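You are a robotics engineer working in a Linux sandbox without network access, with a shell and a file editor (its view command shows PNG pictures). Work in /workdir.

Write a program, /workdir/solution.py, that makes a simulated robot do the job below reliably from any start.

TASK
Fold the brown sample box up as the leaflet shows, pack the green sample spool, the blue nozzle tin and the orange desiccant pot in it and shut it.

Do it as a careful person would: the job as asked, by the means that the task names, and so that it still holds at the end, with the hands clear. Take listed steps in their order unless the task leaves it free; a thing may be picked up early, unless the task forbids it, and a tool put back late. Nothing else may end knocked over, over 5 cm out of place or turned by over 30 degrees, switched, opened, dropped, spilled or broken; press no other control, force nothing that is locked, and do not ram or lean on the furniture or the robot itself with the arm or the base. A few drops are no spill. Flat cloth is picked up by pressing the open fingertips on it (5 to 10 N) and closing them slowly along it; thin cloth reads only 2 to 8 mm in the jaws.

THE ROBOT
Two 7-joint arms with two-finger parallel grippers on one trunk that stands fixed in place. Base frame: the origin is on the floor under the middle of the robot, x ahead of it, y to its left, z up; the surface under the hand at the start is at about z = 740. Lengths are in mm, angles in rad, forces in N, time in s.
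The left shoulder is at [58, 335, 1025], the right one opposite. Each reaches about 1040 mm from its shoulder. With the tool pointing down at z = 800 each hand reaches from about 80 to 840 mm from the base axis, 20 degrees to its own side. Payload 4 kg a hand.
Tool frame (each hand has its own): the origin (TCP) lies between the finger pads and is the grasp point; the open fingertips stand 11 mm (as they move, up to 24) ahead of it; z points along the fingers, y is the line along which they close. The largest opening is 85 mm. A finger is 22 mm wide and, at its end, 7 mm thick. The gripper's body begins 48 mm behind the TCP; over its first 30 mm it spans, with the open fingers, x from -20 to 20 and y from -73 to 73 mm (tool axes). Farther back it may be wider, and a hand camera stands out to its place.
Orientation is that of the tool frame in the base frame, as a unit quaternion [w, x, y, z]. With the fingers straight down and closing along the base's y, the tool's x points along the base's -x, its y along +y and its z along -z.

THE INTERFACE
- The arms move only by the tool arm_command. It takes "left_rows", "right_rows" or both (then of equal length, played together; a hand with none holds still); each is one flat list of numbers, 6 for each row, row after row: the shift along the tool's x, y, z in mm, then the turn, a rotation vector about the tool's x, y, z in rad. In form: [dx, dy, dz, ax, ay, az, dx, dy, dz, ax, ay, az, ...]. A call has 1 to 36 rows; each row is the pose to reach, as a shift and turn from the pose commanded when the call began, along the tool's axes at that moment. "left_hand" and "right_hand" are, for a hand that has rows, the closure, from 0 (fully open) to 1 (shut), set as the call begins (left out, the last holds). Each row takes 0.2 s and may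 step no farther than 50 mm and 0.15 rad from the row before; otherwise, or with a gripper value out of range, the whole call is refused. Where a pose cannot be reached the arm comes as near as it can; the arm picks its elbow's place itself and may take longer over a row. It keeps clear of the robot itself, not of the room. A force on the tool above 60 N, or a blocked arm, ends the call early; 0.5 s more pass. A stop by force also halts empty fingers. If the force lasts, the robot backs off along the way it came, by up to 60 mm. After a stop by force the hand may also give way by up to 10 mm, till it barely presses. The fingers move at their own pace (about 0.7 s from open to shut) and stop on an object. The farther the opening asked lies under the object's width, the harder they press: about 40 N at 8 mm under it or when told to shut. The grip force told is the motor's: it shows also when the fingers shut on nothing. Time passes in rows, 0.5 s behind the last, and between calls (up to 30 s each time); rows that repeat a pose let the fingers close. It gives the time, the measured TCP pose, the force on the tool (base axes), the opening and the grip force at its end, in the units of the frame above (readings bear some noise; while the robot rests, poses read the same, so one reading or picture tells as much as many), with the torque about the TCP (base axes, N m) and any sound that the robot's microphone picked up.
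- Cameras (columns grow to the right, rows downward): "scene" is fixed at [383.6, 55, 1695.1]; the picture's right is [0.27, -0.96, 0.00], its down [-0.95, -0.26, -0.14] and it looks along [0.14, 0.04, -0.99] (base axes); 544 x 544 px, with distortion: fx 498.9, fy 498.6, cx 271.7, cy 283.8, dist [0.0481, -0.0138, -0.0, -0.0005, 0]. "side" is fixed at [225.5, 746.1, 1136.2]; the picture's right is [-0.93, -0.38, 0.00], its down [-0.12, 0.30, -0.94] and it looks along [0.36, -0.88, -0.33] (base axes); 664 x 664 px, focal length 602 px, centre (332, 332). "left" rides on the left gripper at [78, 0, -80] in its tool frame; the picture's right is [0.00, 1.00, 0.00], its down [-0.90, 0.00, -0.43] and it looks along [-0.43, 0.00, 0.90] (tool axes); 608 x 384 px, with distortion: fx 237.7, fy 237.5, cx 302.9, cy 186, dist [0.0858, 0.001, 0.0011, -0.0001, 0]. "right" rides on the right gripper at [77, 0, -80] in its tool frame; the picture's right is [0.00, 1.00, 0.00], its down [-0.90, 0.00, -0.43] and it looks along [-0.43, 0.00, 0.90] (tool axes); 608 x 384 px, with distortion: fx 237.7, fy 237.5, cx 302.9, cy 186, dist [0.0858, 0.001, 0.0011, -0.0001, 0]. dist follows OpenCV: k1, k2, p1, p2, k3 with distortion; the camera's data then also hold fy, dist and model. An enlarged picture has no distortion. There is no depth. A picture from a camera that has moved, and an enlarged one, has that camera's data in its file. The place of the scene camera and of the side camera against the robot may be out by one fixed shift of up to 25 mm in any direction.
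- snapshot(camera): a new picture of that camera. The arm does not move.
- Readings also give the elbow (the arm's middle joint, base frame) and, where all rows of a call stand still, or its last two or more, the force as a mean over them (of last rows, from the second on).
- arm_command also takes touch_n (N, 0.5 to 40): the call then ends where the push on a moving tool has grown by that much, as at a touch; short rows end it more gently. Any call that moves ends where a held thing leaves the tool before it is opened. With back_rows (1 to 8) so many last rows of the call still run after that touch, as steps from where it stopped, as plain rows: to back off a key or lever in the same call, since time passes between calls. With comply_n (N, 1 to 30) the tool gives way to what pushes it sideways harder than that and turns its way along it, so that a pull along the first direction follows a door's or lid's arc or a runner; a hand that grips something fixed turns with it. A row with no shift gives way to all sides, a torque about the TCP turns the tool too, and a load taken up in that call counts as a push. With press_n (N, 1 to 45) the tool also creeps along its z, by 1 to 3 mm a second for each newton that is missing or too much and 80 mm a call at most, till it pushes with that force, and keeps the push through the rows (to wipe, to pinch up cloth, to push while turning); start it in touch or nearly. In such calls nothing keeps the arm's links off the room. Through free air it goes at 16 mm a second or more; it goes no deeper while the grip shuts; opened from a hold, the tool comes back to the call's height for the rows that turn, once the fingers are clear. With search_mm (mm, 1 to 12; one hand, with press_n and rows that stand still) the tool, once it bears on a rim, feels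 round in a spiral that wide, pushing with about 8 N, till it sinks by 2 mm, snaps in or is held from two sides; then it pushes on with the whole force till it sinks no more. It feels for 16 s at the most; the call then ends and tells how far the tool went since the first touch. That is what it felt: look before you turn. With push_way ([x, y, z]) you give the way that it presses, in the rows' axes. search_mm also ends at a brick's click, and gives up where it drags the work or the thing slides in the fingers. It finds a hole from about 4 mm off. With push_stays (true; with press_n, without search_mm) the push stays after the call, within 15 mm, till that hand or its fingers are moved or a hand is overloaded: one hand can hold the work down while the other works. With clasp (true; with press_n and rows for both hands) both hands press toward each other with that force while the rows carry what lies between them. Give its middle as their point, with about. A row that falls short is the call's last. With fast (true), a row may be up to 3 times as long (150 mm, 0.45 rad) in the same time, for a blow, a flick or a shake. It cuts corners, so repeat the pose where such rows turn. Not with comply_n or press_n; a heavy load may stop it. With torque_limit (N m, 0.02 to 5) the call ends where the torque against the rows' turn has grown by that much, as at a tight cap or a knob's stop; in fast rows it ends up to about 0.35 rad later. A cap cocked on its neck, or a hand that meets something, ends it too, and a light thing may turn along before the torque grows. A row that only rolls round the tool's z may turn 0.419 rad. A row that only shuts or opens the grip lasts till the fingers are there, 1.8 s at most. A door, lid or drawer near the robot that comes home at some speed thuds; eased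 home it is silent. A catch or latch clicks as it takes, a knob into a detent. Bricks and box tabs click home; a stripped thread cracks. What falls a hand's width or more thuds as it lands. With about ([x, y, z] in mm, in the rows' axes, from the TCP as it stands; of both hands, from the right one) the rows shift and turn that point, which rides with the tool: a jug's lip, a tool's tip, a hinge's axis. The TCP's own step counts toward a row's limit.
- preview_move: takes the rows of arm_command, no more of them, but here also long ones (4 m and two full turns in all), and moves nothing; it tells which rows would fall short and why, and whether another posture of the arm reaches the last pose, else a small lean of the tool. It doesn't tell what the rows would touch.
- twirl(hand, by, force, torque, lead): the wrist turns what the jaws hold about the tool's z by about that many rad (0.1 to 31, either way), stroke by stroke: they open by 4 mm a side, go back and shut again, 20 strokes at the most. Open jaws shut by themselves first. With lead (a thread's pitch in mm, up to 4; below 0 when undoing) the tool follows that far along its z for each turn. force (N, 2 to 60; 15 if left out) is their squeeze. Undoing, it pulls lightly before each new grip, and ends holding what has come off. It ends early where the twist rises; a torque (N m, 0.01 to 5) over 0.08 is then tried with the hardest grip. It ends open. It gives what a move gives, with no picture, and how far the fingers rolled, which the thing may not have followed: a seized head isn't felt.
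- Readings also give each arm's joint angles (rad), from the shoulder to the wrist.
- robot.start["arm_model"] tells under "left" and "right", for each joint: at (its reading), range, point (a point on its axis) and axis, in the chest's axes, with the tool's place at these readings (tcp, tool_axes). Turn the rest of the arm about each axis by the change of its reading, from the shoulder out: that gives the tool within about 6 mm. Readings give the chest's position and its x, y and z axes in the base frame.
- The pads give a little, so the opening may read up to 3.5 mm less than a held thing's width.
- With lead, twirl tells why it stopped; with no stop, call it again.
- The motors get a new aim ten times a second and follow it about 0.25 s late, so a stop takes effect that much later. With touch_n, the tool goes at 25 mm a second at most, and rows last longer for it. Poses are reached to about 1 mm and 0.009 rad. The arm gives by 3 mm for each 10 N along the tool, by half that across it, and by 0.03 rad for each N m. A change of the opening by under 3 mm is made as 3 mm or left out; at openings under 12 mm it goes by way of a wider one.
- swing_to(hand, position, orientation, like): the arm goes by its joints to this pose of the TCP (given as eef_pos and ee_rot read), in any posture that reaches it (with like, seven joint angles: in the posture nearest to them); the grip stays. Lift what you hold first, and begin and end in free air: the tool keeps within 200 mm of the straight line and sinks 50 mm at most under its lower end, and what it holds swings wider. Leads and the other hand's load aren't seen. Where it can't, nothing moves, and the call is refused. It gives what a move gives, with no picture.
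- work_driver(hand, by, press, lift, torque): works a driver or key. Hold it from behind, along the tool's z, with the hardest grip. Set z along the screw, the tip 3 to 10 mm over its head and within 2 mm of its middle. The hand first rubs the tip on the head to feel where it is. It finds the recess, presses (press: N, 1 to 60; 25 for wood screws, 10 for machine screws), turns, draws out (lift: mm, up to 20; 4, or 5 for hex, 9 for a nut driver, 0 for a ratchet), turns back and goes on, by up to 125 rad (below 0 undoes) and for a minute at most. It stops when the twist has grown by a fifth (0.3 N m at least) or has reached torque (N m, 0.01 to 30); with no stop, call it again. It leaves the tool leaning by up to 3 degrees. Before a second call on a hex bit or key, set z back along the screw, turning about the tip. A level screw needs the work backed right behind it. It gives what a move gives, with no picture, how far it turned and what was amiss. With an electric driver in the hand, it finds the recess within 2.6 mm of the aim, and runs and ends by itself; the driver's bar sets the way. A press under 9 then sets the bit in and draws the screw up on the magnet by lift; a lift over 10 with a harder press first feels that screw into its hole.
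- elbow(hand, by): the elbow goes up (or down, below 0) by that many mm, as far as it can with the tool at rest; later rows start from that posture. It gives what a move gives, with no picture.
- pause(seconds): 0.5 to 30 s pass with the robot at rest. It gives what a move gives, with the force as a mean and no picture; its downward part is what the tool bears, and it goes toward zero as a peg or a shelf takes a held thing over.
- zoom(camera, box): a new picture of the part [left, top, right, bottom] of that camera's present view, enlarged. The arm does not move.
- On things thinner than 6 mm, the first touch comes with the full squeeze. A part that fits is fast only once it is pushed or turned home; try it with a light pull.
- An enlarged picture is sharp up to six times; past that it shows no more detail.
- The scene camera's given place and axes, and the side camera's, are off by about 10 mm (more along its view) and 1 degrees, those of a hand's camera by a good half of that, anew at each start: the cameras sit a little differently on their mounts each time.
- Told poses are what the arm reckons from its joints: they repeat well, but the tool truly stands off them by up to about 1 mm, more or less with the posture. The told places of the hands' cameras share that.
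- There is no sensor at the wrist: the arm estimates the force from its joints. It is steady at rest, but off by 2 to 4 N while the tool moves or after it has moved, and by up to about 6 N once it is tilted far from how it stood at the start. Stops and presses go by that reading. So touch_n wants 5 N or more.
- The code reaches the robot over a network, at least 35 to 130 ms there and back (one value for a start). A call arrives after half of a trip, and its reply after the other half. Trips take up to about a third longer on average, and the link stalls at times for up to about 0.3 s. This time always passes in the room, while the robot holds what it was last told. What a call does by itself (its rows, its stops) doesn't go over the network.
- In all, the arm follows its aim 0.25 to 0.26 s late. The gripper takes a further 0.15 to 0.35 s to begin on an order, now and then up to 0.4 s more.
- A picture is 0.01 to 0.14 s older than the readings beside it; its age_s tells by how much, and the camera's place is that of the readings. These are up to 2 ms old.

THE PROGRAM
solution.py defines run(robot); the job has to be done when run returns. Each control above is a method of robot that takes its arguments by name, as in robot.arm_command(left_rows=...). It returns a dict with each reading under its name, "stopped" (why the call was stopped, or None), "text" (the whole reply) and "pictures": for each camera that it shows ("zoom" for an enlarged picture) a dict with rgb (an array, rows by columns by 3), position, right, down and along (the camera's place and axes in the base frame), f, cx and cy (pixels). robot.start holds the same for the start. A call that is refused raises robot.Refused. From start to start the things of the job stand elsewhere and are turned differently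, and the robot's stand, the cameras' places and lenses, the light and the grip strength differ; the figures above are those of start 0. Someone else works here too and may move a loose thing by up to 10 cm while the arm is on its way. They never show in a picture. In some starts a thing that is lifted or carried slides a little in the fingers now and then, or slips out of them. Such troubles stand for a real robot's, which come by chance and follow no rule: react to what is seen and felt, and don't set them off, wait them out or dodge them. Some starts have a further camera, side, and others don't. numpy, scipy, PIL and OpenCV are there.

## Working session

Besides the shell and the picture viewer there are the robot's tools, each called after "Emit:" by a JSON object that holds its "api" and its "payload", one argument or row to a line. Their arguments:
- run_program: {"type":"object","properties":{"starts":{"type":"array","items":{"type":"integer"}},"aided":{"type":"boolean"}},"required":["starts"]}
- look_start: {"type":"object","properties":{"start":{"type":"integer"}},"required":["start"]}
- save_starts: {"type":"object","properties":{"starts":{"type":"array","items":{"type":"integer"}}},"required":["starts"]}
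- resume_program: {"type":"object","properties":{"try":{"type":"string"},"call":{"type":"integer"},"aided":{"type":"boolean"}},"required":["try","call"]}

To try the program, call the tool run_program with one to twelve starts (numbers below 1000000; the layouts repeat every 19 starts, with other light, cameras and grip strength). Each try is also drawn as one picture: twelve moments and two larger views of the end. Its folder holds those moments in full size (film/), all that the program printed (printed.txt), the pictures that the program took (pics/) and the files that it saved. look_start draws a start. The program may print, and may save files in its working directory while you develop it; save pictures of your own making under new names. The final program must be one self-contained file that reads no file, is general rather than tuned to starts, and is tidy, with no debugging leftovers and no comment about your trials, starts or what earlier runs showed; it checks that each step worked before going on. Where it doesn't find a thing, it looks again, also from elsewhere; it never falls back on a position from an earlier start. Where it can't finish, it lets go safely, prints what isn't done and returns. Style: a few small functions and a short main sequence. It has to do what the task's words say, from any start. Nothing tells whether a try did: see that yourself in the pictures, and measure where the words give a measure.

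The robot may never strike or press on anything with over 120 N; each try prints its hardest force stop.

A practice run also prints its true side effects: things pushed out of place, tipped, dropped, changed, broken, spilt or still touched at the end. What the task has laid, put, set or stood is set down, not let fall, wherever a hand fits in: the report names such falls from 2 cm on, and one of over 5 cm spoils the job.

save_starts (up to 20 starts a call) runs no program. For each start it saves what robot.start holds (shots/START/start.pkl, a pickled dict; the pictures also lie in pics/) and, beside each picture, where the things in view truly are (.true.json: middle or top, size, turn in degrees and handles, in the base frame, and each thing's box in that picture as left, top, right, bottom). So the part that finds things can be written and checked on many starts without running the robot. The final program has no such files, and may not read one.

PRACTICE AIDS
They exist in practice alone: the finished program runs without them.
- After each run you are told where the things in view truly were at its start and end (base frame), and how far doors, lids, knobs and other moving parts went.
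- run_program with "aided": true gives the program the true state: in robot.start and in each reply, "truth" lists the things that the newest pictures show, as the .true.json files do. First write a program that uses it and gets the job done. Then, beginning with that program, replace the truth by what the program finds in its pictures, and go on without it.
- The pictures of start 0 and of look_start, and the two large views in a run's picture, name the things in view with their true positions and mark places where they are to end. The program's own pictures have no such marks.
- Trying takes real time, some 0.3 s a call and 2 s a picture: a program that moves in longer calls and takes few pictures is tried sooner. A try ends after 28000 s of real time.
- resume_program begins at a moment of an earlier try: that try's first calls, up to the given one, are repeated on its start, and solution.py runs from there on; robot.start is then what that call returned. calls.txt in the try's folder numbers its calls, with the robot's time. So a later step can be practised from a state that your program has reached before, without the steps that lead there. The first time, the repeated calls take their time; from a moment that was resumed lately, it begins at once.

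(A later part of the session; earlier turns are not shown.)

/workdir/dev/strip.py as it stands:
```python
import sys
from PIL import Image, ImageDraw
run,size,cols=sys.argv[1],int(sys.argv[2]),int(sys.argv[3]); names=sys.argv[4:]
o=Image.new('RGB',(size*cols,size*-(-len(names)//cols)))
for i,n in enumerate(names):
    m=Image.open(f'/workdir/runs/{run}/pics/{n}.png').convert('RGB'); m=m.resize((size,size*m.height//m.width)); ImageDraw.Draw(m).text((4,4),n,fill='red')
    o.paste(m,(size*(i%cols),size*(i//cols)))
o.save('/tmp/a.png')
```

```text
truly, at the end (base frame, mm): brown sample box middle [465.0, -17.0, 741.0], turned 0.0 degrees; green sample spool middle [410.0, 11.0, 755.0], turned -33.0 degrees; brown sample box inside top [465.0, -15.0, 743.0], turned 0.0 degrees; blue nozzle tin middle [517.0, -9.0, 753.0], turned -90.0 degrees; orange desiccant pot middle [472.0, 5.0, 757.0], turned 129.0 degrees; planet carrier middle [569.0, -446.0, 758.0], turned -81.0 degrees; ring gear middle [529.0, -572.0, 754.0], turned -108.0 degrees; yellow cloth middle [513.0, 629.0, 758.0], its own corners [[441.0, 699.0, 743.0], [511.0, 622.0, 743.0], [638.0, 584.0, 743.0], [444.0, 616.0, 743.0]], 25% lying open; brown sample box left front ear middle [400.0, -83.0, 762.0], turned to 89.5 degrees (shut 90.0, open 0.0); brown sample box wall top middle [466.0, -83.0, 783.0], turned to 87.9 degrees (shut 90.0, open 0.0); brown sample box front wall middle [466.0, -86.0, 762.0], turned to 89.3 degrees (shut 90.0, open 0.0); brown sample box inner wall middle [466.0, -79.0, 763.0], turned to 91.1 degrees (shut 90.0, open 0.0); brown sample box lid flap middle [466.0, -74.0, 764.0], turned to 85.4 degrees (shut 90.0, open 0.0); brown sample box left back ear middle [397.0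, 49.0, 762.0], turned to 89.3 degrees (shut 90.0, open 0.0); brown sample box right front ear middle [532.0, -82.0, 762.0], turned to 89.5 degrees (shut 90.0, open 0.0); brown sample box back wall middle [465.0, 54.0, 762.0], turned to 87.0 degrees (shut 90.0, open 0.0)
truly, parts that move: brown sample box left lid wing turns from 90 (shut) to 0 (open) degrees: 0 at the start, 0 to 158.9 on the way, 93.2 at the end; brown sample box right front ear turns from 90 (shut) to 0 (open) degrees: -0 at the start, -29.6 to 146.1 on the way, 89.5 at the end; brown sample box lid flap turns from 90 (shut) to 0 (open) degrees: 0 at the start, 0 to 102.5 on the way, 85.4 at the end; brown sample box lid turns from 90 (shut) to 0 (open) degrees: 0 at the start, -0.2 to 93.9 on the way, 93.9 at the end; brown sample box inner wall turns from 90 (shut) to 0 (open) degrees: 0 at the start, 0 to 100.6 on the way, 91.1 at the end; brown sample box wall top turns from 90 (shut) to 0 (open) degrees: -0 at the start, -0 to 97.6 on the way, 87.9 at the end; brown sample box front wall turns from 90 (shut) to 0 (open) degrees: -0 at the start, -0.2 to 90.8 on the way, 89.3 at the end; brown sample box left back ear turns from 90 (shut) to 0 (open) degrees: 0 at the start, -53.6 to 147.1 on the way, 89.3 at the end
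Pack: stopped in row 5 (left hand): the held thing left the tool; the commanded pose is now the measured one
Pack: stopped in row 5 (left hand): the held thing left the tool; the commanded pose is now the measured one
Pack: the box has been moved
Pack: the box has been moved
The box is folded, packed and shut.

start 1031: the program ran to its end; ended at 697 s after 406 calls; force stops 0; side effects: none; picture: runs/133_start1031/film.png
truly, at the start (base frame, mm): brown sample box middle [512.0, -54.0, 741.0], turned -69.0 degrees; green sample spool middle [559.0, 197.0, 752.0], turned 22.0 degrees; brown sample box inside top [513.0, -54.0, 743.0], turned -69.0 degrees; blue nozzle tin middle [422.0, -259.0, 750.0], turned -37.0 degrees; orange desiccant pot middle [642.0, -250.0, 754.0], turned -116.0 degrees; brown sample box left back ear middle [555.0, 82.0, 741.0], turned to 0.0 degrees (shut 90.0, open 0.0); brown sample box left side middle [472.0, 51.0, 741.0], turned to 0.0 degrees (shut 90.0, open 0.0); brown sample box left lid wing middle [641.0, 104.0, 741.0], turned to 0.0 degrees (shut 90.0, open 0.0); brown sample box right front ear middle [465.0, -191.0, 741.0], turned to -0.0 degrees (shut 90.0, open 0.0); brown sample box left front ear middle [387.0, 18.0, 741.0], turned to -0.0 degrees (shut 90.0, open 0.0); brown sample box right side middle [551.0, -159.0, 741.0], turned to 0.0 degrees (shut 90.0, open 0.0); brown sample box back wall middle [596.0, -23.0, 741.0], turned to -0.0 degrees (shut 90.0, open 0.0); brown sample box lid middle [675.0, 7.0, 741.0], turned to -0.0 degrees (shut 90.0, open 0.0); planet carrier middle [669.0, -596.0, 758.0], turned -81.0 degrees; brown sample box right back ear middle [634.0, -127.0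, 741.0], turned to 0.0 degrees (shut 90.0, open 0.0); brown sample box lid flap middle [750.0, 35.0, 741.0], turned to 0.0 degrees (shut 90.0, open 0.0)
truly, at the end (base frame, mm): brown sample box middle [491.0, -42.0, 741.0], turned 0.0 degrees; green sample spool middle [445.0, -31.0, 755.0], turned 98.0 degrees; brown sample box inside top [491.0, -41.0, 743.0], turned 0.0 degrees; blue nozzle tin middle [540.0, -35.0, 753.0], turned 89.0 degrees; orange desiccant pot middle [498.0, -20.0, 757.0], turned -26.0 degrees; yellow cloth middle [613.0, 479.0, 758.0], its own corners [[541.0, 549.0, 743.0], [611.0, 472.0, 743.0], [738.0, 434.0, 743.0], [544.0, 466.0, 743.0]], 25% lying open; brown sample box left front ear middle [425.0, -109.0, 762.0], turned to 89.5 degrees (shut 90.0, open 0.0); brown sample box wall top middle [491.0, -109.0, 782.0], turned to 92.4 degrees (shut 90.0, open 0.0); brown sample box front wall middle [491.0, -112.0, 762.0], turned to 89.3 degrees (shut 90.0, open 0.0); brown sample box inner wall middle [491.0, -105.0, 762.0], turned to 86.6 degrees (shut 90.0, open 0.0); brown sample box lid flap middle [491.0, -100.0, 764.0], turned to 85.5 degrees (shut 90.0, open 0.0); brown sample box right front ear middle [557.0, -108.0, 762.0], turned to 89.5 degrees (shut 90.0, open 0.0); brown sample box left side middle [399.0, -43.0, 762.0], turned to 89.8 degrees (shut 90.0, open 0.0); brown sample box left lid wing middle [404.0, -38.0, 766.0], turned to 89.8 degrees (shut 90.0, open 0.0); brown sample box lid middle [491.0, -35.0, 782.0], turned to 93.8 degrees (shut 90.0, open 0.0); planet carrier middle [669.0, -596.0, 758.0], turned -81.0 degrees
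truly, parts that move: brown sample box left back ear turns from 90 (shut) to 0 (open) degrees: 0 at the start, -56.6 to 151 on the way, 89.3 at the end; brown sample box left side turns from 90 (shut) to 0 (open) degrees: 0 at the start, 0 to 153.9 on the way, 89.8 at the end; brown sample box left lid wing turns from 90 (shut) to 0 (open) degrees: 0 at the start, 0 to 156.4 on the way, 89.8 at the end; brown sample box right front ear turns from 90 (shut) to 0 (open) degrees: -0 at the start, -60.3 to 144.6 on the way, 89.5 at the end; brown sample box left front ear turns from 90 (shut) to 0 (open) degrees: -0 at the start, -56.7 to 152.8 on the way, 89.5 at the end; brown sample box right side turns from 90 (shut) to 0 (open) degrees: 0 at the start, 0 to 155 on the way, 90.2 at the end; brown sample box back wall turns from 90 (shut) to 0 (open) degrees: -0 at the start, -1.2 to 90.7 on the way, 86.9 at the end; brown sample box lid turns from 90 (shut) to 0 (open) degrees: -0 at the start, -8.6 to 93.8 on the way, 93.8 at the end
The box is folded, packed and shut.

start 1103: the program ran to its end; ended at 678 s after 364 calls; force stops 0; side effects: none; picture: runs/133_start1103/film.png
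truly, at the start (base frame, mm): brown sample box middle [498.0, 44.0, 741.0], turned -94.0 degrees; green sample spool middle [534.0, 223.0, 752.0], turned 136.0 degrees; brown sample box inside top [499.0, 44.0, 743.0], turned -94.0 degrees; blue nozzle tin middle [514.0, -198.0, 750.0], turned -149.0 degrees; orange desiccant pot middle [360.0, -187.0, 754.0], turned -66.0 degrees; brown sample box left side middle [506.0, 156.0, 741.0], turned to 0.0 degrees (shut 90.0, open 0.0); brown sample box left back ear middle [595.0, 149.0, 741.0], turned to 0.0 degrees (shut 90.0, open 0.0); brown sample box left front ear middle [415.0, 163.0, 741.0], turned to -0.0 degrees (shut 90.0, open 0.0); brown sample box back wall middle [587.0, 37.0, 741.0], turned to -0.0 degrees (shut 90.0, open 0.0); brown sample box front wall middle [408.0, 51.0, 741.0], turned to -0.0 degrees (shut 90.0, open 0.0); brown sample box left lid wing middle [682.0, 132.0, 741.0], turned to 0.0 degrees (shut 90.0, open 0.0); brown sample box wall top middle [384.0, 53.0, 741.0], turned to -0.0 degrees (shut 90.0, open 0.0); brown sample box inner wall middle [361.0, 55.0, 741.0], turned to 0.0 degrees (shut 90.0, open 0.0); brown sample box lid middle [672.0, 31.0, 741.0], turned to -0.0 degrees (shut 90.0, open 0.0); brown sample box right back ear middle [578.0, -74.0, 741.0], turned to 0.0 degrees (shut 90.0, open 0.0); brown sample box right side middle [489.0, -68.0, 741.0], turned to 0.0 degrees (shut 90.0, open 0.0)
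truly, at the end (base frame, mm): brown sample box middle [489.0, -41.0, 741.0], turned 0.0 degrees; green sample spool middle [443.0, -29.0, 755.0], turned -135.0 degrees; brown sample box inside top [489.0, -39.0, 743.0], turned 0.0 degrees; blue nozzle tin middle [542.0, -35.0, 753.0], turned -91.0 degrees; orange desiccant pot middle [497.0, -19.0, 757.0], turned 24.0 degrees; yellow cloth middle [563.0, 529.0, 758.0], its own corners [[491.0, 599.0, 743.0], [561.0, 522.0, 743.0], [688.0, 484.0, 743.0], [494.0, 516.0, 743.0]], 25% lying open; brown sample box left front ear middle [423.0, -107.0, 762.0], turned to 89.5 degrees (shut 90.0, open 0.0); brown sample box wall top middle [489.0, -107.0, 782.0], turned to 91.9 degrees (shut 90.0, open 0.0); brown sample box front wall middle [489.0, -110.0, 762.0], turned to 89.3 degrees (shut 90.0, open 0.0); brown sample box inner wall middle [489.0, -103.0, 762.0], turned to 87.1 degrees (shut 90.0, open 0.0); brown sample box lid flap middle [489.0, -99.0, 764.0], turned to 85.5 degrees (shut 90.0, open 0.0); brown sample box right front ear middle [555.0, -107.0, 762.0], turned to 89.5 degrees (shut 90.0, open 0.0); brown sample box left side middle [398.0, -41.0, 762.0], turned to 89.5 degrees (shut 90.0, open 0.0); brown sample box left lid wing middle [402.0, -36.0, 766.0], turned to 89.9 degrees (shut 90.0, open 0.0); brown sample box lid middle [489.0, -34.0, 782.0], turned to 93.9 degrees (shut 90.0, open 0.0); brown sample box left back ear middle [421.0, 25.0, 762.0], turned to 89.3 degrees (shut 90.0, open 0.0)
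truly, parts that move: brown sample box left side turns from 90 (shut) to 0 (open) degrees: 0 at the start, 0 to 153.5 on the way, 89.5 at the end; brown sample box left back ear turns from 90 (shut) to 0 (open) degrees: 0 at the start, -55.4 to 143.8 on the way, 89.3 at the end; brown sample box left front ear turns from 90 (shut) to 0 (open) degrees: -0 at the start, -55.4 to 144.6 on the way, 89.5 at the end; brown sample box back wall turns from 90 (shut) to 0 (open) degrees: -0 at the start, -0.4 to 90.7 on the way, 87 at the end; brown sample box front wall turns from 90 (shut) to 0 (open) degrees: -0 at the start, -0.1 to 90.7 on the way, 89.3 at the end; brown sample box left lid wing turns from 90 (shut) to 0 (open) degrees: 0 at the start, 0 to 156.9 on the way, 89.9 at the end; brown sample box wall top turns from 90 (shut) to 0 (open) degrees: -0 at the start, -0 to 94.6 on the way, 91.9 at the end; brown sample box inner wall turns from 90 (shut) to 0 (open) degrees: 0 at the start, 0 to 109.5 on the way, 87.1 at the end
The box is folded, packed and shut.

start 1116: the program ran to its end; ended at 693 s after 377 calls; force stops 0; side effects: none; picture: runs/133_start1116/film.png
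truly, at the start (base frame, mm): brown sample box middle [509.0, 13.0, 741.0], turned -95.0 degrees; green sample spool middle [618.0, 219.0, 752.0], turned 55.0 degrees; brown sample box inside top [511.0, 13.0, 743.0], turned -95.0 degrees; blue nozzle tin middle [605.0, -210.0, 750.0], turned 27.0 degrees; orange desiccant pot middle [648.0, -140.0, 754.0], turned 178.0 degrees; brown sample box right side middle [499.0, -98.0, 741.0], turned to 0.0 degrees (shut 90.0, open 0.0); brown sample box right back ear middle [588.0, -106.0, 741.0], turned to 0.0 degrees (shut 90.0, open 0.0); brown sample box right front ear middle [408.0, -90.0, 741.0], turned to -0.0 degrees (shut 90.0, open 0.0); brown sample box right lid wing middle [676.0, -105.0, 741.0], turned to 0.0 degrees (shut 90.0, open 0.0); brown sample box back wall middle [598.0, 5.0, 741.0], turned to -0.0 degrees (shut 90.0, open 0.0); brown sample box front wall middle [420.0, 21.0, 741.0], turned to -0.0 degrees (shut 90.0, open 0.0); brown sample box left front ear middle [428.0, 133.0, 741.0], turned to -0.0 degrees (shut 90.0, open 0.0); brown sample box wall top middle [396.0, 24.0, 741.0], turned to -0.0 degrees (shut 90.0, open 0.0); brown sample box left side middle [519.0, 125.0, 741.0], turned to 0.0 degrees (shut 90.0, open 0.0); brown sample box lid middle [683.0, -2.0, 741.0], turned to -0.0 degrees (shut 90.0, open 0.0); brown sample box inner wall middle [372.0, 26.0, 741.0], turned to -0.0 degrees (shut 90.0, open 0.0)
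truly, at the end (base frame, mm): brown sample box middle [490.0, -41.0, 741.0], turned 1.0 degrees; green sample spool middle [446.0, -31.0, 755.0], turned 159.0 degrees; brown sample box inside top [490.0, -39.0, 743.0], turned 1.0 degrees; blue nozzle tin middle [541.0, -34.0, 753.0], turned 90.0 degrees; orange desiccant pot middle [493.0, -19.0, 757.0], turned -92.0 degrees; brown sample box left front ear middle [426.0, -108.0, 762.0], turned to 89.5 degrees (shut 90.0, open 0.0); yellow cloth middle [612.0, 529.0, 758.0], its own corners [[541.0, 600.0, 743.0], [611.0, 522.0, 743.0], [737.0, 484.0, 743.0], [544.0, 516.0, 743.0]], 25% lying open; brown sample box wall top middle [492.0, -107.0, 782.0], turned to 91.4 degrees (shut 90.0, open 0.0); brown sample box front wall middle [492.0, -110.0, 762.0], turned to 89.3 degrees (shut 90.0, open 0.0); brown sample box inner wall middle [492.0, -103.0, 762.0], turned to 87.6 degrees (shut 90.0, open 0.0); brown sample box lid flap middle [491.0, -98.0, 764.0], turned to 85.3 degrees (shut 90.0, open 0.0); brown sample box left side middle [398.0, -43.0, 762.0], turned to 90.0 degrees (shut 90.0, open 0.0); brown sample box right front ear middle [557.0, -105.0, 762.0], turned to 89.5 degrees (shut 90.0, open 0.0); brown sample box left lid wing middle [403.0, -38.0, 766.0], turned to 89.8 degrees (shut 90.0, open 0.0); planet carrier middle [669.0, -546.0, 758.0], turned -81.0 degrees; brown sample box lid middle [490.0, -34.0, 781.0], turned to 94.0 degrees (shut 90.0, open 0.0)
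truly, parts that move: brown sample box right side turns from 90 (shut) to 0 (open) degrees: 0 at the start, 0 to 154.1 on the way, 90.4 at the end; brown sample box right back ear turns from 90 (shut) to 0 (open) degrees: 0 at the start, -57.5 to 152 on the way, 89.3 at the end; brown sample box right front ear turns from 90 (shut) to 0 (open) degrees: -0 at the start, -57.6 to 149.6 on the way, 89.5 at the end; brown sample box right lid wing turns from 90 (shut) to 0 (open) degrees: 0 at the start, 0 to 161.9 on the way, 94.8 at the end; brown sample box back wall turns from 90 (shut) to 0 (open) degrees: -0 at the start, -0.3 to 90.7 on the way, 86.9 at the end; brown sample box front wall turns from 90 (shut) to 0 (open) degrees: -0 at the start, -0.1 to 90.7 on the way, 89.3 at the end; brown sample box left front ear turns from 90 (shut) to 0 (open) degrees: -0 at the start, -53.9 to 143 on the way, 89.5 at the end; brown sample box wall top turns from 90 (shut) to 0 (open) degrees: -0 at the start, -0 to 98.5 on the way, 91.4 at the end
The box is folded, packed and shut.

start 1128: the program ran to its end; ended at 744 s after 374 calls; force stops 0; side effects: none; picture: runs/133_start1128/film.png
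truly, at the start (base frame, mm): brown sample box middle [601.0, -5.0, 741.0], turned -81.0 degrees; green sample spool middle [617.0, 187.0, 752.0], turned 175.0 degrees; brown sample box inside top [603.0, -5.0, 743.0], turned -81.0 degrees; blue nozzle tin middle [484.0, -224.0, 750.0], turned 10.0 degrees; orange desiccant pot middle [632.0, -207.0, 754.0], turned 23.0 degrees; brown sample box left front ear middle [494.0, 92.0, 741.0], turned to -0.0 degrees (shut 90.0, open 0.0); brown sample box left side middle [584.0, 106.0, 741.0], turned to 0.0 degrees (shut 90.0, open 0.0); brown sample box left back ear middle [672.0, 119.0, 741.0], turned to 0.0 degrees (shut 90.0, open 0.0); brown sample box front wall middle [513.0, -19.0, 741.0], turned to -0.0 degrees (shut 90.0, open 0.0); brown sample box right front ear middle [528.0, -130.0, 741.0], turned to -0.0 degrees (shut 90.0, open 0.0); brown sample box wall top middle [489.0, -22.0, 741.0], turned to -0.0 degrees (shut 90.0, open 0.0); brown sample box inner wall middle [466.0, -26.0, 741.0], turned to 0.0 degrees (shut 90.0, open 0.0); brown sample box right side middle [618.0, -116.0, 741.0], turned to 0.0 degrees (shut 90.0, open 0.0); brown sample box left lid wing middle [761.0, 123.0, 741.0], turned to 0.0 degrees (shut 90.0, open 0.0); brown sample box back wall middle [690.0, 8.0, 741.0], turned to -0.0 degrees (shut 90.0, open 0.0); yellow cloth middle [663.0, 479.0, 758.0], its own corners [[591.0, 550.0, 743.0], [661.0, 472.0, 743.0], [788.0, 434.0, 743.0], [594.0, 466.0, 743.0]], 25% lying open
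truly, at the end (base frame, mm): brown sample box middle [513.0, -39.0, 741.0], turned 0.0 degrees; green sample spool middle [466.0, -28.0, 755.0], turned -111.0 degrees; brown sample box inside top [513.0, -37.0, 743.0], turned 0.0 degrees; blue nozzle tin middle [563.0, -32.0, 753.0], turned 90.0 degrees; orange desiccant pot middle [519.0, -17.0, 757.0], turned 98.0 degrees; brown sample box left front ear middle [447.0, -105.0, 762.0], turned to 89.5 degrees (shut 90.0, open 0.0); brown sample box wall top middle [512.0, -105.0, 783.0], turned to 90.3 degrees (shut 90.0, open 0.0); yellow cloth middle [663.0, 479.0, 758.0], its own corners [[591.0, 550.0, 743.0], [661.0, 472.0, 743.0], [788.0, 434.0, 743.0], [594.0, 466.0, 743.0]], 25% lying open; brown sample box front wall middle [512.0, -108.0, 762.0], turned to 89.3 degrees (shut 90.0, open 0.0); brown sample box inner wall middle [512.0, -101.0, 762.0], turned to 88.8 degrees (shut 90.0, open 0.0); brown sample box lid flap middle [512.0, -97.0, 764.0], turned to 85.1 degrees (shut 90.0, open 0.0); brown sample box left side middle [421.0, -39.0, 762.0], turned to 90.0 degrees (shut 90.0, open 0.0); brown sample box left lid wing middle [426.0, -34.0, 766.0], turned to 89.9 degrees (shut 90.0, open 0.0); brown sample box right front ear middle [578.0, -105.0, 762.0], turned to 89.5 degrees (shut 90.0, open 0.0); brown sample box left back ear middle [445.0, 27.0, 762.0], turned to 89.3 degrees (shut 90.0, open 0.0); brown sample box lid middle [513.0, -32.0, 781.0], turned to 94.2 degrees (shut 90.0, open 0.0)
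truly, parts that move: brown sample box left front ear turns from 90 (shut) to 0 (open) degrees: -0 at the start, -49.9 to 143.4 on the way, 89.5 at the end; brown sample box left side turns from 90 (shut) to 0 (open) degrees: 0 at the start, 0 to 152 on the way, 90 at the end; brown sample box left back ear turns from 90 (shut) to 0 (open) degrees: 0 at the start, -49.9 to 145.3 on the way, 89.3 at the end; brown sample box front wall turns from 90 (shut) to 0 (open) degrees: -0 at the start, -0.1 to 90.8 on the way, 89.3 at the end; brown sample box right front ear turns from 90 (shut) to 0 (open) degrees: -0 at the start, -63.4 to 143.5 on the way, 89.5 at the end; brown sample box wall top turns from 90 (shut) to 0 (open) degrees: -0 at the start, -0.8 to 98.1 on the way, 90.3 at the end; brown sample box inner wall turns from 90 (shut) to 0 (open) degrees: 0 at the start, -0.6 to 107.6 on the way, 88.8 at the end; brown sample box right side turns from 90 (shut) to 0 (open) degrees: 0 at the start, 0 to 156 on the way, 90 at the end
The box is folded, packed and shut.

start 1004: the program ran to its end; ended at 679 s after 390 calls; force stops 0; side effects: none; picture: runs/133_start1004/film.png
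truly, at the start (base frame, mm): brown sample box middle [452.0, -24.0, 741.0], turned 71.0 degrees; green sample spool middle [558.0, 200.0, 752.0], turned -115.0 degrees; brown sample box inside top [450.0, -23.0, 743.0], turned 71.0 degrees; blue nozzle tin middle [317.0, -205.0, 750.0], turned -99.0 degrees; orange desiccant pot middle [594.0, -218.0, 754.0], turned -19.0 degrees; brown sample box left front ear middle [501.0, -160.0, 741.0], turned to -0.0 degrees (shut 90.0, open 0.0); brown sample box right side middle [489.0, 82.0, 741.0], turned to 0.0 degrees (shut 90.0, open 0.0); brown sample box right back ear middle [405.0, 112.0, 741.0], turned to 0.0 degrees (shut 90.0, open 0.0); brown sample box right front ear middle [575.0, 52.0, 741.0], turned to -0.0 degrees (shut 90.0, open 0.0); brown sample box left side middle [415.0, -129.0, 741.0], turned to 0.0 degrees (shut 90.0, open 0.0); planet carrier middle [569.0, -546.0, 758.0], turned -81.0 degrees; brown sample box inner wall middle [581.0, -69.0, 741.0], turned to -0.0 degrees (shut 90.0, open 0.0); brown sample box wall top middle [559.0, -61.0, 741.0], turned to -0.0 degrees (shut 90.0, open 0.0); brown sample box right lid wing middle [319.0, 132.0, 741.0], turned to 0.0 degrees (shut 90.0, open 0.0); brown sample box front wall middle [537.0, -53.0, 741.0], turned to -0.0 degrees (shut 90.0, open 0.0); brown sample box back wall middle [367.0, 6.0, 741.0], turned to -0.0 degrees (shut 90.0, open 0.0)
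truly, at the end (base frame, mm): brown sample box middle [489.0, -44.0, 741.0], turned 1.0 degrees; green sample spool middle [443.0, -33.0, 755.0], turned -162.0 degrees; brown sample box inside top [489.0, -42.0, 743.0], turned 1.0 degrees; blue nozzle tin middle [540.0, -36.0, 753.0], turned 90.0 degrees; orange desiccant pot middle [493.0, -21.0, 757.0], turned -109.0 degrees; yellow cloth middle [512.0, 529.0, 758.0], its own corners [[441.0, 600.0, 743.0], [511.0, 522.0, 743.0], [637.0, 484.0, 743.0], [444.0, 516.0, 743.0]], 25% lying open; planet carrier middle [569.0, -546.0, 758.0], turned -81.0 degrees; brown sample box left front ear middle [424.0, -111.0, 762.0], turned to 89.5 degrees (shut 90.0, open 0.0); brown sample box wall top middle [490.0, -110.0, 783.0], turned to 84.1 degrees (shut 90.0, open 0.0); brown sample box front wall middle [490.0, -113.0, 762.0], turned to 89.3 degrees (shut 90.0, open 0.0); ring gear middle [529.0, -672.0, 754.0], turned -108.0 degrees; brown sample box inner wall middle [490.0, -106.0, 763.0], turned to 94.8 degrees (shut 90.0, open 0.0); brown sample box lid flap middle [490.0, -102.0, 764.0], turned to 85.4 degrees (shut 90.0, open 0.0); brown sample box right front ear middle [556.0, -109.0, 762.0], turned to 89.5 degrees (shut 90.0, open 0.0); brown sample box left side middle [397.0, -45.0, 762.0], turned to 89.6 degrees (shut 90.0, open 0.0); brown sample box left lid wing middle [402.0, -41.0, 766.0], turned to 89.0 degrees (shut 90.0, open 0.0)
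truly, parts that move: brown sample box left front ear turns from 90 (shut) to 0 (open) degrees: -0 at the start, -56.4 to 153.9 on the way, 89.5 at the end; brown sample box right side turns from 90 (shut) to 0 (open) degrees: 0 at the start, 0 to 154.4 on the way, 90.1 at the end; brown sample box right back ear turns from 90 (shut) to 0 (open) degrees: 0 at the start, -58.4 to 145.4 on the way, 89.3 at the end; brown sample box right front ear turns from 90 (shut) to 0 (open) degrees: -0 at the start, -58.5 to 142.6 on the way, 89.5 at the end; brown sample box left side turns from 90 (shut) to 0 (open) degrees: 0 at the start, 0 to 153.8 on the way, 89.6 at the end; brown sample box inner wall turns from 90 (shut) to 0 (open) degrees: -0 at the start, -0 to 110.6 on the way, 94.8 at the end; brown sample box wall top turns from 90 (shut) to 0 (open) degrees: -0 at the start, -0 to 86.5 on the way, 84.1 at the end; brown sample box right lid wing turns from 90 (shut) to 0 (open) degrees: 0 at the start, 0 to 160.8 on the way, 94.4 at the end
Pack: stopped in row 8 (left hand): the held thing left the tool; the commanded pose is now the measured one
The box is folded, packed and shut.

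start 1038: the program ran to its end; ended at 689 s after 369 calls; force stops 0; side effects: none; picture: runs/133_start1038/film.png
truly, at the start (base frame, mm): brown sample box middle [520.0, 80.0, 741.0], turned -94.0 degrees; green sample spool middle [473.0, 338.0, 752.0], turned -23.0 degrees; brown sample box inside top [521.0, 79.0, 743.0], turned -94.0 degrees; blue nozzle tin middle [523.0, -150.0, 750.0], turned -20.0 degrees; orange desiccant pot middle [644.0, -144.0, 754.0], turned -12.0 degrees; brown sample box left side middle [528.0, 191.0, 741.0], turned to 0.0 degrees (shut 90.0, open 0.0); brown sample box left front ear middle [437.0, 198.0, 741.0], turned to -0.0 degrees (shut 90.0, open 0.0); brown sample box left back ear middle [617.0, 185.0, 741.0], turned to 0.0 degrees (shut 90.0, open 0.0); brown sample box front wall middle [430.0, 86.0, 741.0], turned to -0.0 degrees (shut 90.0, open 0.0); brown sample box wall top middle [406.0, 88.0, 741.0], turned to -0.0 degrees (shut 90.0, open 0.0); brown sample box inner wall middle [383.0, 90.0, 741.0], turned to -0.0 degrees (shut 90.0, open 0.0); brown sample box back wall middle [609.0, 73.0, 741.0], turned to -0.0 degrees (shut 90.0, open 0.0); brown sample box right side middle [511.0, -32.0, 741.0], turned to 0.0 degrees (shut 90.0, open 0.0); brown sample box left lid wing middle [704.0, 169.0, 741.0], turned to 0.0 degrees (shut 90.0, open 0.0); brown sample box right back ear middle [600.0, -39.0, 741.0], turned to 0.0 degrees (shut 90.0, open 0.0); brown sample box right front ear middle [420.0, -25.0, 741.0], turned to -0.0 degrees (shut 90.0, open 0.0)
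truly, at the end (base frame, mm): brown sample box middle [512.0, -43.0, 741.0], turned 1.0 degrees; green sample spool middle [468.0, -34.0, 755.0], turned 62.0 degrees; brown sample box inside top [511.0, -42.0, 743.0], turned 1.0 degrees; blue nozzle tin middle [563.0, -39.0, 753.0], turned 89.0 degrees; orange desiccant pot middle [518.0, -24.0, 757.0], turned 96.0 degrees; brown sample box left front ear middle [447.0, -110.0, 762.0], turned to 89.5 degrees (shut 90.0, open 0.0); brown sample box wall top middle [513.0, -109.0, 782.0], turned to 91.5 degrees (shut 90.0, open 0.0); brown sample box front wall middle [513.0, -113.0, 762.0], turned to 89.3 degrees (shut 90.0, open 0.0); brown sample box inner wall middle [513.0, -105.0, 762.0], turned to 87.5 degrees (shut 90.0, open 0.0); brown sample box lid flap middle [513.0, -101.0, 764.0], turned to 85.3 degrees (shut 90.0, open 0.0); brown sample box left side middle [420.0, -45.0, 762.0], turned to 90.1 degrees (shut 90.0, open 0.0); brown sample box left lid wing middle [424.0, -40.0, 766.0], turned to 90.0 degrees (shut 90.0, open 0.0); yellow cloth middle [663.0, 579.0, 758.0], its own corners [[591.0, 649.0, 743.0], [661.0, 572.0, 743.0], [788.0, 534.0, 743.0], [594.0, 566.0, 743.0]], 25% lying open; brown sample box right front ear middle [578.0, -108.0, 762.0], turned to 89.5 degrees (shut 90.0, open 0.0); brown sample box lid middle [511.0, -36.0, 781.0], turned to 94.1 degrees (shut 90.0, open 0.0); planet carrier middle [719.0, -496.0, 758.0], turned -81.0 degrees
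truly, parts that move: brown sample box left side turns from 90 (shut) to 0 (open) degrees: 0 at the start, 0 to 152.7 on the way, 90.1 at the end; brown sample box left front ear turns from 90 (shut) to 0 (open) degrees: -0 at the start, -52.5 to 143.1 on the way, 89.5 at the end; brown sample box left back ear turns from 90 (shut) to 0 (open) degrees: 0 at the start, -52.5 to 144.7 on the way, 89.3 at the end; brown sample box front wall turns from 90 (shut) to 0 (open) degrees: -0 at the start, -0.2 to 90.8 on the way, 89.3 at the end; brown sample box wall top turns from 90 (shut) to 0 (open) degrees: -0 at the start, -0.4 to 98.4 on the way, 91.5 at the end; brown sample box inner wall turns from 90 (shut) to 0 (open) degrees: -0 at the start, -0.8 to 108.9 on the way, 87.5 at the end; brown sample box back wall turns from 90 (shut) to 0 (open) degrees: -0 at the start, -0.3 to 90.7 on the way, 87 at the end; brown sample box right side turns from 90 (shut) to 0 (open) degrees: 0 at the start, 0 to 153.7 on the way, 90.2 at the end
The box is folded, packed and shut.

start 1124: the program ran to its end; ended at 703 s after 377 calls; force stops 0; side effects: none; picture: runs/133_start1124/film.png
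truly, at the start (base frame, mm): brown sample box middle [520.0, 38.0, 741.0], turned -109.0 degrees; green sample spool middle [582.0, 217.0, 752.0], turned 147.0 degrees; brown sample box inside top [521.0, 38.0, 743.0], turned -109.0 degrees; blue nozzle tin middle [568.0, -202.0, 750.0], turned -158.0 degrees; orange desiccant pot middle [705.0, -194.0, 754.0], turned 147.0 degrees; brown sample box left front ear middle [469.0, 174.0, 741.0], turned to -0.0 degrees (shut 90.0, open 0.0); brown sample box wall top middle [412.0, 75.0, 741.0], turned to -0.0 degrees (shut 90.0, open 0.0); brown sample box front wall middle [435.0, 67.0, 741.0], turned to -0.0 degrees (shut 90.0, open 0.0); brown sample box inner wall middle [390.0, 83.0, 741.0], turned to -0.0 degrees (shut 90.0, open 0.0); brown sample box right side middle [484.0, -68.0, 741.0], turned to 0.0 degrees (shut 90.0, open 0.0); brown sample box left side middle [556.0, 145.0, 741.0], turned to 0.0 degrees (shut 90.0, open 0.0); brown sample box right front ear middle [397.0, -38.0, 741.0], turned to -0.0 degrees (shut 90.0, open 0.0); brown sample box right back ear middle [568.0, -96.0, 741.0], turned to 0.0 degrees (shut 90.0, open 0.0); brown sample box left back ear middle [640.0, 116.0, 741.0], turned to 0.0 degrees (shut 90.0, open 0.0); brown sample box back wall middle [605.0, 9.0, 741.0], turned to -0.0 degrees (shut 90.0, open 0.0); brown sample box right lid wing middle [654.0, -115.0, 741.0], turned to 0.0 degrees (shut 90.0, open 0.0)
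truly, at the end (base frame, mm): brown sample box middle [508.0, -45.0, 741.0], turned 1.0 degrees; green sample spool middle [462.0, -25.0, 755.0], turned -105.0 degrees; brown sample box inside top [508.0, -43.0, 743.0], turned 1.0 degrees; blue nozzle tin middle [562.0, -31.0, 753.0], turned -90.0 degrees; orange desiccant pot middle [519.0, -16.0, 757.0], turned -108.0 degrees; brown sample box left front ear middle [443.0, -112.0, 762.0], turned to 89.5 degrees (shut 90.0, open 0.0); brown sample box wall top middle [509.0, -111.0, 782.0], turned to 91.2 degrees (shut 90.0, open 0.0); brown sample box front wall middle [509.0, -114.0, 762.0], turned to 89.3 degrees (shut 90.0, open 0.0); brown sample box inner wall middle [509.0, -107.0, 762.0], turned to 87.8 degrees (shut 90.0, open 0.0); brown sample box lid flap middle [509.0, -102.0, 766.0], turned to 86.0 degrees (shut 90.0, open 0.0); yellow cloth middle [663.0, 529.0, 758.0], its own corners [[591.0, 599.0, 743.0], [661.0, 522.0, 743.0], [788.0, 484.0, 743.0], [594.0, 516.0, 743.0]], 25% lying open; brown sample box left side middle [416.0, -46.0, 762.0], turned to 89.8 degrees (shut 90.0, open 0.0); brown sample box left lid wing middle [421.0, -41.0, 767.0], turned to 89.8 degrees (shut 90.0, open 0.0); brown sample box right front ear middle [575.0, -109.0, 762.0], turned to 89.5 degrees (shut 90.0, open 0.0); brown sample box lid middle [508.0, -37.0, 782.0], turned to 93.3 degrees (shut 90.0, open 0.0); brown sample box left back ear middle [438.0, 20.0, 762.0], turned to 89.3 degrees (shut 90.0, open 0.0)
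truly, parts that move: brown sample box left front ear turns from 90 (shut) to 0 (open) degrees: -0 at the start, -55.3 to 141.8 on the way, 89.5 at the end; brown sample box wall top turns from 90 (shut) to 0 (open) degrees: -0 at the start, -0.1 to 97.6 on the way, 91.2 at the end; brown sample box front wall turns from 90 (shut) to 0 (open) degrees: -0 at the start, -0.2 to 90.7 on the way, 89.3 at the end; brown sample box inner wall turns from 90 (shut) to 0 (open) degrees: -0 at the start, -0.1 to 108.7 on the way, 87.8 at the end; brown sample box right side turns from 90 (shut) to 0 (open) degrees: 0 at the start, 0 to 152.5 on the way, 90.1 at the end; brown sample box left side turns from 90 (shut) to 0 (open) degrees: 0 at the start, 0 to 153.5 on the way, 89.8 at the end; brown sample box right front ear turns from 90 (shut) to 0 (open) degrees: -0 at the start, -51.8 to 153.1 on the way, 89.5 at the end; brown sample box right back ear turns from 90 (shut) to 0 (open) degrees: 0 at the start, -51.8 to 154.5 on the way, 89.3 at the end
The box is folded, packed and shut.
```

```bash
cd /workdir && cp solution.py backup/solution_13a.py && ls runs/133_start103/pics | grep png | tr '\n' ' '; cat parts/d_steps.py | sed -n 1,215p
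```

```text
000_left.png 000_right.png 000_scene.png 000_side.png 003_scene.png 004_zoom.png 006_left.png 009_left.png 013_left.png 017_right.png 019_right.png 023_right.png 026_scene.png 027_zoom.png 039_scene.png 046_scene.png 047_zoom.png 052_scene.png 074_scene.png 075_zoom.png 080_scene.png 100_scene.png 101_zoom.png 108_scene.png 126_scene.png 127_zoom.png 131_scene.png 147_scene.png 148_zoom.png 174_scene.png 194_scene.png 195_zoom.png 199_scene.png 222_scene.png 223_zoom.png 227_left.png 231_scene.png 235_scene.png 236_zoom.png 240_left.png 244_scene.png 248_scene.png 249_zoom.png 253_left.png 256_scene.png 257_zoom.png 261_left.png 264_scene.png 265_zoom.png 269_left.png 273_scene.png 277_scene.png 278_zoom.png 316_scene.png 322_scene.png 323_zoom.png 327_scene.png 346_scene.png 347_zoom.png 351_scene.png 369_scene.png 370_zoom.png 374_scene.png 392_scene.png 393_zoom.png 400_scene.png 415_scene.png 416_zoom.png 421_scene.png 434_scene.png 435_zoom.png 438_scene.png 441_scene.png 442_zoom.png # ---------------------------------------------------------------- folding the tray

FLOOR = 2.5         # the height at which fingertips bear on flat card
BEAR = 15.          # N with which a finger bears on an edge, so that friction lifts it
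SET = 6.            # s for which a crease is held overbent, so that it stays


def chain_end(lengths, bends, short=0.):
    """Where the outer face of a chain of bent panels ends, less short: (out from the crease, up)."""
    slopes = np.cumsum(bends)
    lengths = np.r_[lengths[:-1], lengths[-1] - short]
    return np.array([lengths @ cos(slopes) + 1.5 * sin(slopes[-1]),
                     lengths @ sin(slopes) + 1.5 - 1.5 * cos(slopes[-1])])


def push(slope, along, across):
    """A force toward the crease along a panel at this slope, and across it the way it folds."""
    return across * unit(slope + 90) - along * unit(slope)


def holder_options(box, spots):
    """Ways to press on the card, at one or more points each; the hand leans only along its narrow side."""
    for spot, heading, lean in itertools.product(spots, range(0, 360, 45), (0, -10, 10, -20, 20)):
        points = np.atleast_2d(spot) + [0, 0, FINGER * abs(sin(lean))]
        yield 0., None, [box.pose(point, heading, lean * unit(heading)) for point in points]


class Team:
    """A step in which one hand holds the card down, and answers each push, while the other works on it.

    Making a team plans the step.  Its bends are those at which the creases should rest afterward.
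    """
    height, weight, openings = TRAVEL, 28., (0, 0)      # of the way in; N of the hold; of worker and holder

    def __init__(self, scene, options, holds):
        self.scene, self.arms = scene, scene.arms
        workers, holders = (ranked(ways, scene.obstacles(), self.height) for ways in (options, holds))
        least = 6
        while True:
            self.cost, room, work, hold = best_pair(workers, holders, self.mismatch, least)
            if not work:
                raise Trouble('no room for both hands')
            if scene.allows(hold, work):
                break
            unfit = next((plan for plan in (work, hold) if not scene.allows(plan)), None)
            workers, holders = ([plan for plan in plans if plan is not unfit] for plans in (workers, holders))
            least = least if unfit else room + 5
        self.hand, self.choice, self.path = work.hand, work.choice, work.path
        self.holder, (self.spot, *self.later) = hold.hand, hold.path

    def mismatch(self, choice, hold):
        return 0.

    def holding(self, force=(0, 0, 0)):
        return pressing(self.holder, self.spot, [-force[0], -force[1], -self.weight])

    def begin(self):
        self.arms.enter(self.holder, self.spot, self.openings[1], self.height)
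        self.arms.move({self.holder: [raised(self.spot, 60)]})
        self.scene.confirm()
        self.arms.move({self.holder: [raised(self.spot, 12), self.spot, self.holding()]})
        self.arms.enter(self.hand, self.path[0], self.openings[0], self.height)

    def stroke(self, steps, opening=None):
        """Runs the working hand through (pose, force), while the other holds against it."""
        work = np.array([pressing(self.hand, pose, force) for pose, force in steps])
        work[:, 3] += 360 * np.round((self.path[0][3] - work[:, 3]) / 360)
        self.arms.move({self.hand: work, self.holder: [self.holding(force) for _, force in steps]},
                       None if opening is None else {self.hand: opening})

    def glide(self, poses, opening=None):
        self.stroke([(pose, np.zeros(3)) for pose in poses], opening)

    def end(self):
        """Lets go, and leaves by the way that the hands came."""
        for hand, opening in zip((self.hand, self.holder), self.openings):
            if self.arms.opening(hand) < opening - 5:
                self.arms.grip(hand, opening)
        with contextlib.suppress(Trouble):
            if self.arms.away(self.hand):
                way_back = self.arms.aim[self.hand], self.path[0]
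                self.arms.move({self.hand: [raised(pose, self.height) for pose in way_back]})
            self.arms.park(self.hand, height=self.height)
        if self.arms.aim[self.holder][2] < self.spot[2]:
            self.arms.move({self.holder: [self.spot]})
        self.arms.park(self.holder, self.hand, height=self.height)

    def done(self):
        return all(abs(self.scene.bends[name] - bend) < 18 for name, bend in self.bends.items())


def at_crease(crease, choice, place, force=(0, 0), tilt=0.):
    """The pose and force for shut fingers whose inner lower edge is at place, (out, up) from the crease."""
    spot, heading, lean = choice[0], choice[1], np.add(choice[2], [tilt, 0])
    axes = tool_axes([0, 0, 0, heading, *lean])
    tip = [place[0], spot, place[1] + 7 * abs(axes[2, 1])] + FINGER * axes[:, 0] * np.sign(axes[0, 0])
    return crease.pose(tip, heading, lean), spin([force[0], 0, force[1]], crease.yaw)


class Fold(Team):
    """Folds a chain of panels about a crease whose frame has x pointing out along the flat card."""
    shares, slope, grip, force = [1], 60, 7, 8

    def __init__(self, scene, crease, spots, holds):
        self.crease, self.length = crease, sum(self.lengths)
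        reach = [(self.length + 7, 0), (self.length / 2, self.length / 2), chain_end(self.lengths, self.shapes[-1], 8)]
        usable = [spot for spot in spots if not scene.brink(crease.world([self.length, spot, 0]))]
        choices = itertools.product(usable, (0, 180), itertools.product((0, -8), (0, -12, 12, -22, 22)))
        options = [(abs(choice[0]) / 25 - choice[2][0] / 2, choice,
                    [at_crease(crease, choice, place)[0] for place in reach]) for choice in choices]
        super().__init__(scene, options, holder_options(scene.box, [(*hold, FLOOR) for hold in holds]))

    def mismatch(self, choice, hold):
        return abs(self.crease.local(hold[:3])[1] - choice[0]) / 12

    def trace(self, points):
        self.stroke([at_crease(self.crease, self.choice, *point) for point in points])

    def feel_edge(self, force):
        """Bears on the flat panel's edge and sets the crease by where that is."""
        start, edge = self.length + 7, (self.length, 0)
        self.trace([((start, 10),), ((start, 4),), ((start, 0), (0, -5))])
        for _ in range(3):
            self.trace([(edge, (-force, -5))] * 2)
            expected, _ = at_crease(self.crease, self.choice, edge)
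            miss = (self.arms.pose(self.hand) - expected)[:2] @ unit(self.crease.yaw)
            self.crease = self.crease.part(miss, 0, 0)
            if abs(miss) < 2:
                return
        raise Trouble('no edge where the panel should end')

    def lift(self):
        """Lifts the edge by friction, far enough to leave it standing off the table."""
        for force in (BEAR, BEAR + 3, BEAR + 6):
            self.feel_edge(force)
            points = [(chain_end(self.lengths, np.multiply(self.shares, s)), push(s, force, min(s / 6 - 2, 3)))
                      for s in np.arange(0, self.slope + 1, 5)]
            self.trace(points[:7])
            held = np.linalg.norm(self.arms.give(self.hand)) > 4
            if held:
                self.trace(points[7:])
                self.arms.wait(2)
            (out, up), far = points[-1 if held else 6][0], self.length + 7
            self.trace([((out + 10, up + 2),), ((far, up * 0.7),), ((far, 1),)])
            if held:
                return
        raise Trouble('the edge slips off the fingers')

    def bend(self):
        """Pushes the panels through their shapes, reaching past the edge, and holds the last."""
        points = []
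        for bends in self.shapes:
            slope = sum(bends)
            place = chain_end(self.lengths, bends, self.grip * (slope >= 90)) - [0, self.grip * (slope < 90)]
            points.append((np.maximum(place, [-np.inf, 1]), push(slope, 4 * max(0, cos(slope)), 4)))
        self.trace(points + [(points[-1][0], push(slope, 0, self.force))])
        self.arms.wait(SET)
        self.trace([(place,) for place, _ in points[:len(points) // 4:-1]])

    def work(self):
        if sum(max(0, self.scene.bends.get(name, 0)) for name in self.bends) < 40:
            self.lift()
        else:
            self.trace([((self.length + 7, 1),)])
        self.bend()


class Side(Fold):
    lengths, grip, force, shapes = [41.3], 8, 10, np.linspace([20], [153], 12)

    def __init__(self, scene, side):
        sign, self.bends = SIDES[side], {f'{side} side': 88, f'{side} front ear': -24, f'{side} back ear': -24}
        super().__init__(scene, scene.box.part(91.5 * sign, 0, 90 - 90 * sign), (0, -30, 30),
                         [(-55 * sign, y) for y in (-30, 0, 30)])


class Ears(Team):
    """Swings in the two ears of a side, and sets that side upright again."""

    def __init__(self, scene, side):
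        self.box, self.sign = scene.box, SIDES[side]
        self.bends = {f'{side} front ear': 86, f'{side} back ear': 86}
        leans = [(0, 0)] + [lean * unit(way) for lean in (10, 20) for way in range(0, 360, 45)]
        options = [(0., choice, [pose for end in (-1, 1) for pose in self.sweep(choice, end)[::2]])
                   for choice in itertools.product(range(0, 360, 45), leans)]
        super().__init__(scene, options, holder_options(self.box, [(-50 * self.sign, y, FLOOR) for y in (-25, 0, 25)]))

    def touching(self, choice, point, way):
        """The pose of shut fingers beside an upright panel that passes through the point and faces this way."""
        point, out = np.array([point, [*unit(way), 0]]) * [self.sign, 1, 1]
        x, y, z = out @ tool_axes([0, 0, 0, choice[0], *choice[1]])
        return self.box.pose(point + out * (1.5 + FINGER * abs(x) + 9 * abs(y) + 25 * max(0, z)), *choice)

    def sweep(self, choice, end):
        """Poses that swing an ear round; the fingers roll toward its root, so as not to drag the side in."""
        angles = np.linspace(-55, 152, 15)
        points = [92.5, 65.7 * end] + (np.interp(angles, [10, 90], [43, 28]) * unit(end * (angles + 90))).T
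        return [self.touching(choice, [*point, 12], end * angle) for point, angle in zip(points, angles)]

    def work(self):
        for end in (-1, 1):
            poses = self.sweep(self.choice, end)
            self.glide([raised(poses[0], 62)] + poses)
            self.arms.wait(SET)
            self.glide(poses[:7:-1] + [raised(poses[8], 62)])
        nudge = (110, 62), (110, 26), *[(88, 26)] * 3, (110, 26)
        self.glide([self.touching(self.choice, [x, 0, z], 0) for x, z in nudge])


class Front(Fold):
    """Raises the front wall with its top and the inner wall."""
    lengths, shares, slope, grip, force = [41.1, 6.8, 38.1], (0, 0.7, 0.3), 65, 16, 4
    shapes = [(0, 15, 3), (0, 24, 6), (8, 32, 10), (20, 38, 13), (35, 40, 13), (50, 40, 13), (70, 36, 12), (92, 32, 8)]
    bends = {'front wall': 49, 'wall top': 24, 'inner wall': 7}
```

```bash
cd /workdir && python3 dev/strip.py 133_start103 300 4 075_zoom 101_zoom 127_zoom 148_zoom 195_zoom 223_zoom 323_zoom 442_zoom; sed -n 104,150p runs/133_start103/calls.txt | cut -c1-200
```

```text
104 263.8 s arm_command
105 265.3 s arm_command
106 265.4 s snapshot
107 266.9 s arm_command
108 270.6 s arm_command
109 274.6 s arm_command
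110 281.2 s pause
111 284.3 s arm_command
112 289.1 s arm_command
113 295.7 s pause
114 298.2 s arm_command
115 300.6 s arm_command
116 302.0 s arm_command
117 305.9 s arm_command
118 306.8 s arm_command
119 310.3 s arm_command
120 310.4 s snapshot
121 310.8 s zoom
122 311.6 s preview_move
123 311.7 s preview_move
124 311.8 s preview_move
125 312.1 s preview_move
126 312.2 s preview_move
127 312.3 s preview_move
128 312.6 s preview_move
129 312.6 s preview_move
130 312.7 s preview_move
131 313.1 s preview_move
132 313.1 s preview_move
133 313.2 s preview_move
134 313.5 s preview_move
135 313.6 s preview_move
136 313.7 s preview_move
137 314.1 s preview_move
138 314.2 s preview_move
139 314.3 s preview_move
140 314.7 s preview_move
141 314.8 s preview_move
142 314.9 s preview_move
143 315.2 s preview_move
144 320.0 s arm_command
145 323.8 s arm_command
146 324.6 s arm_command
147 324.7 s snapshot
148 326.1 s arm_command
149 331.3 s arm_command
150 332.7 s arm_command
```

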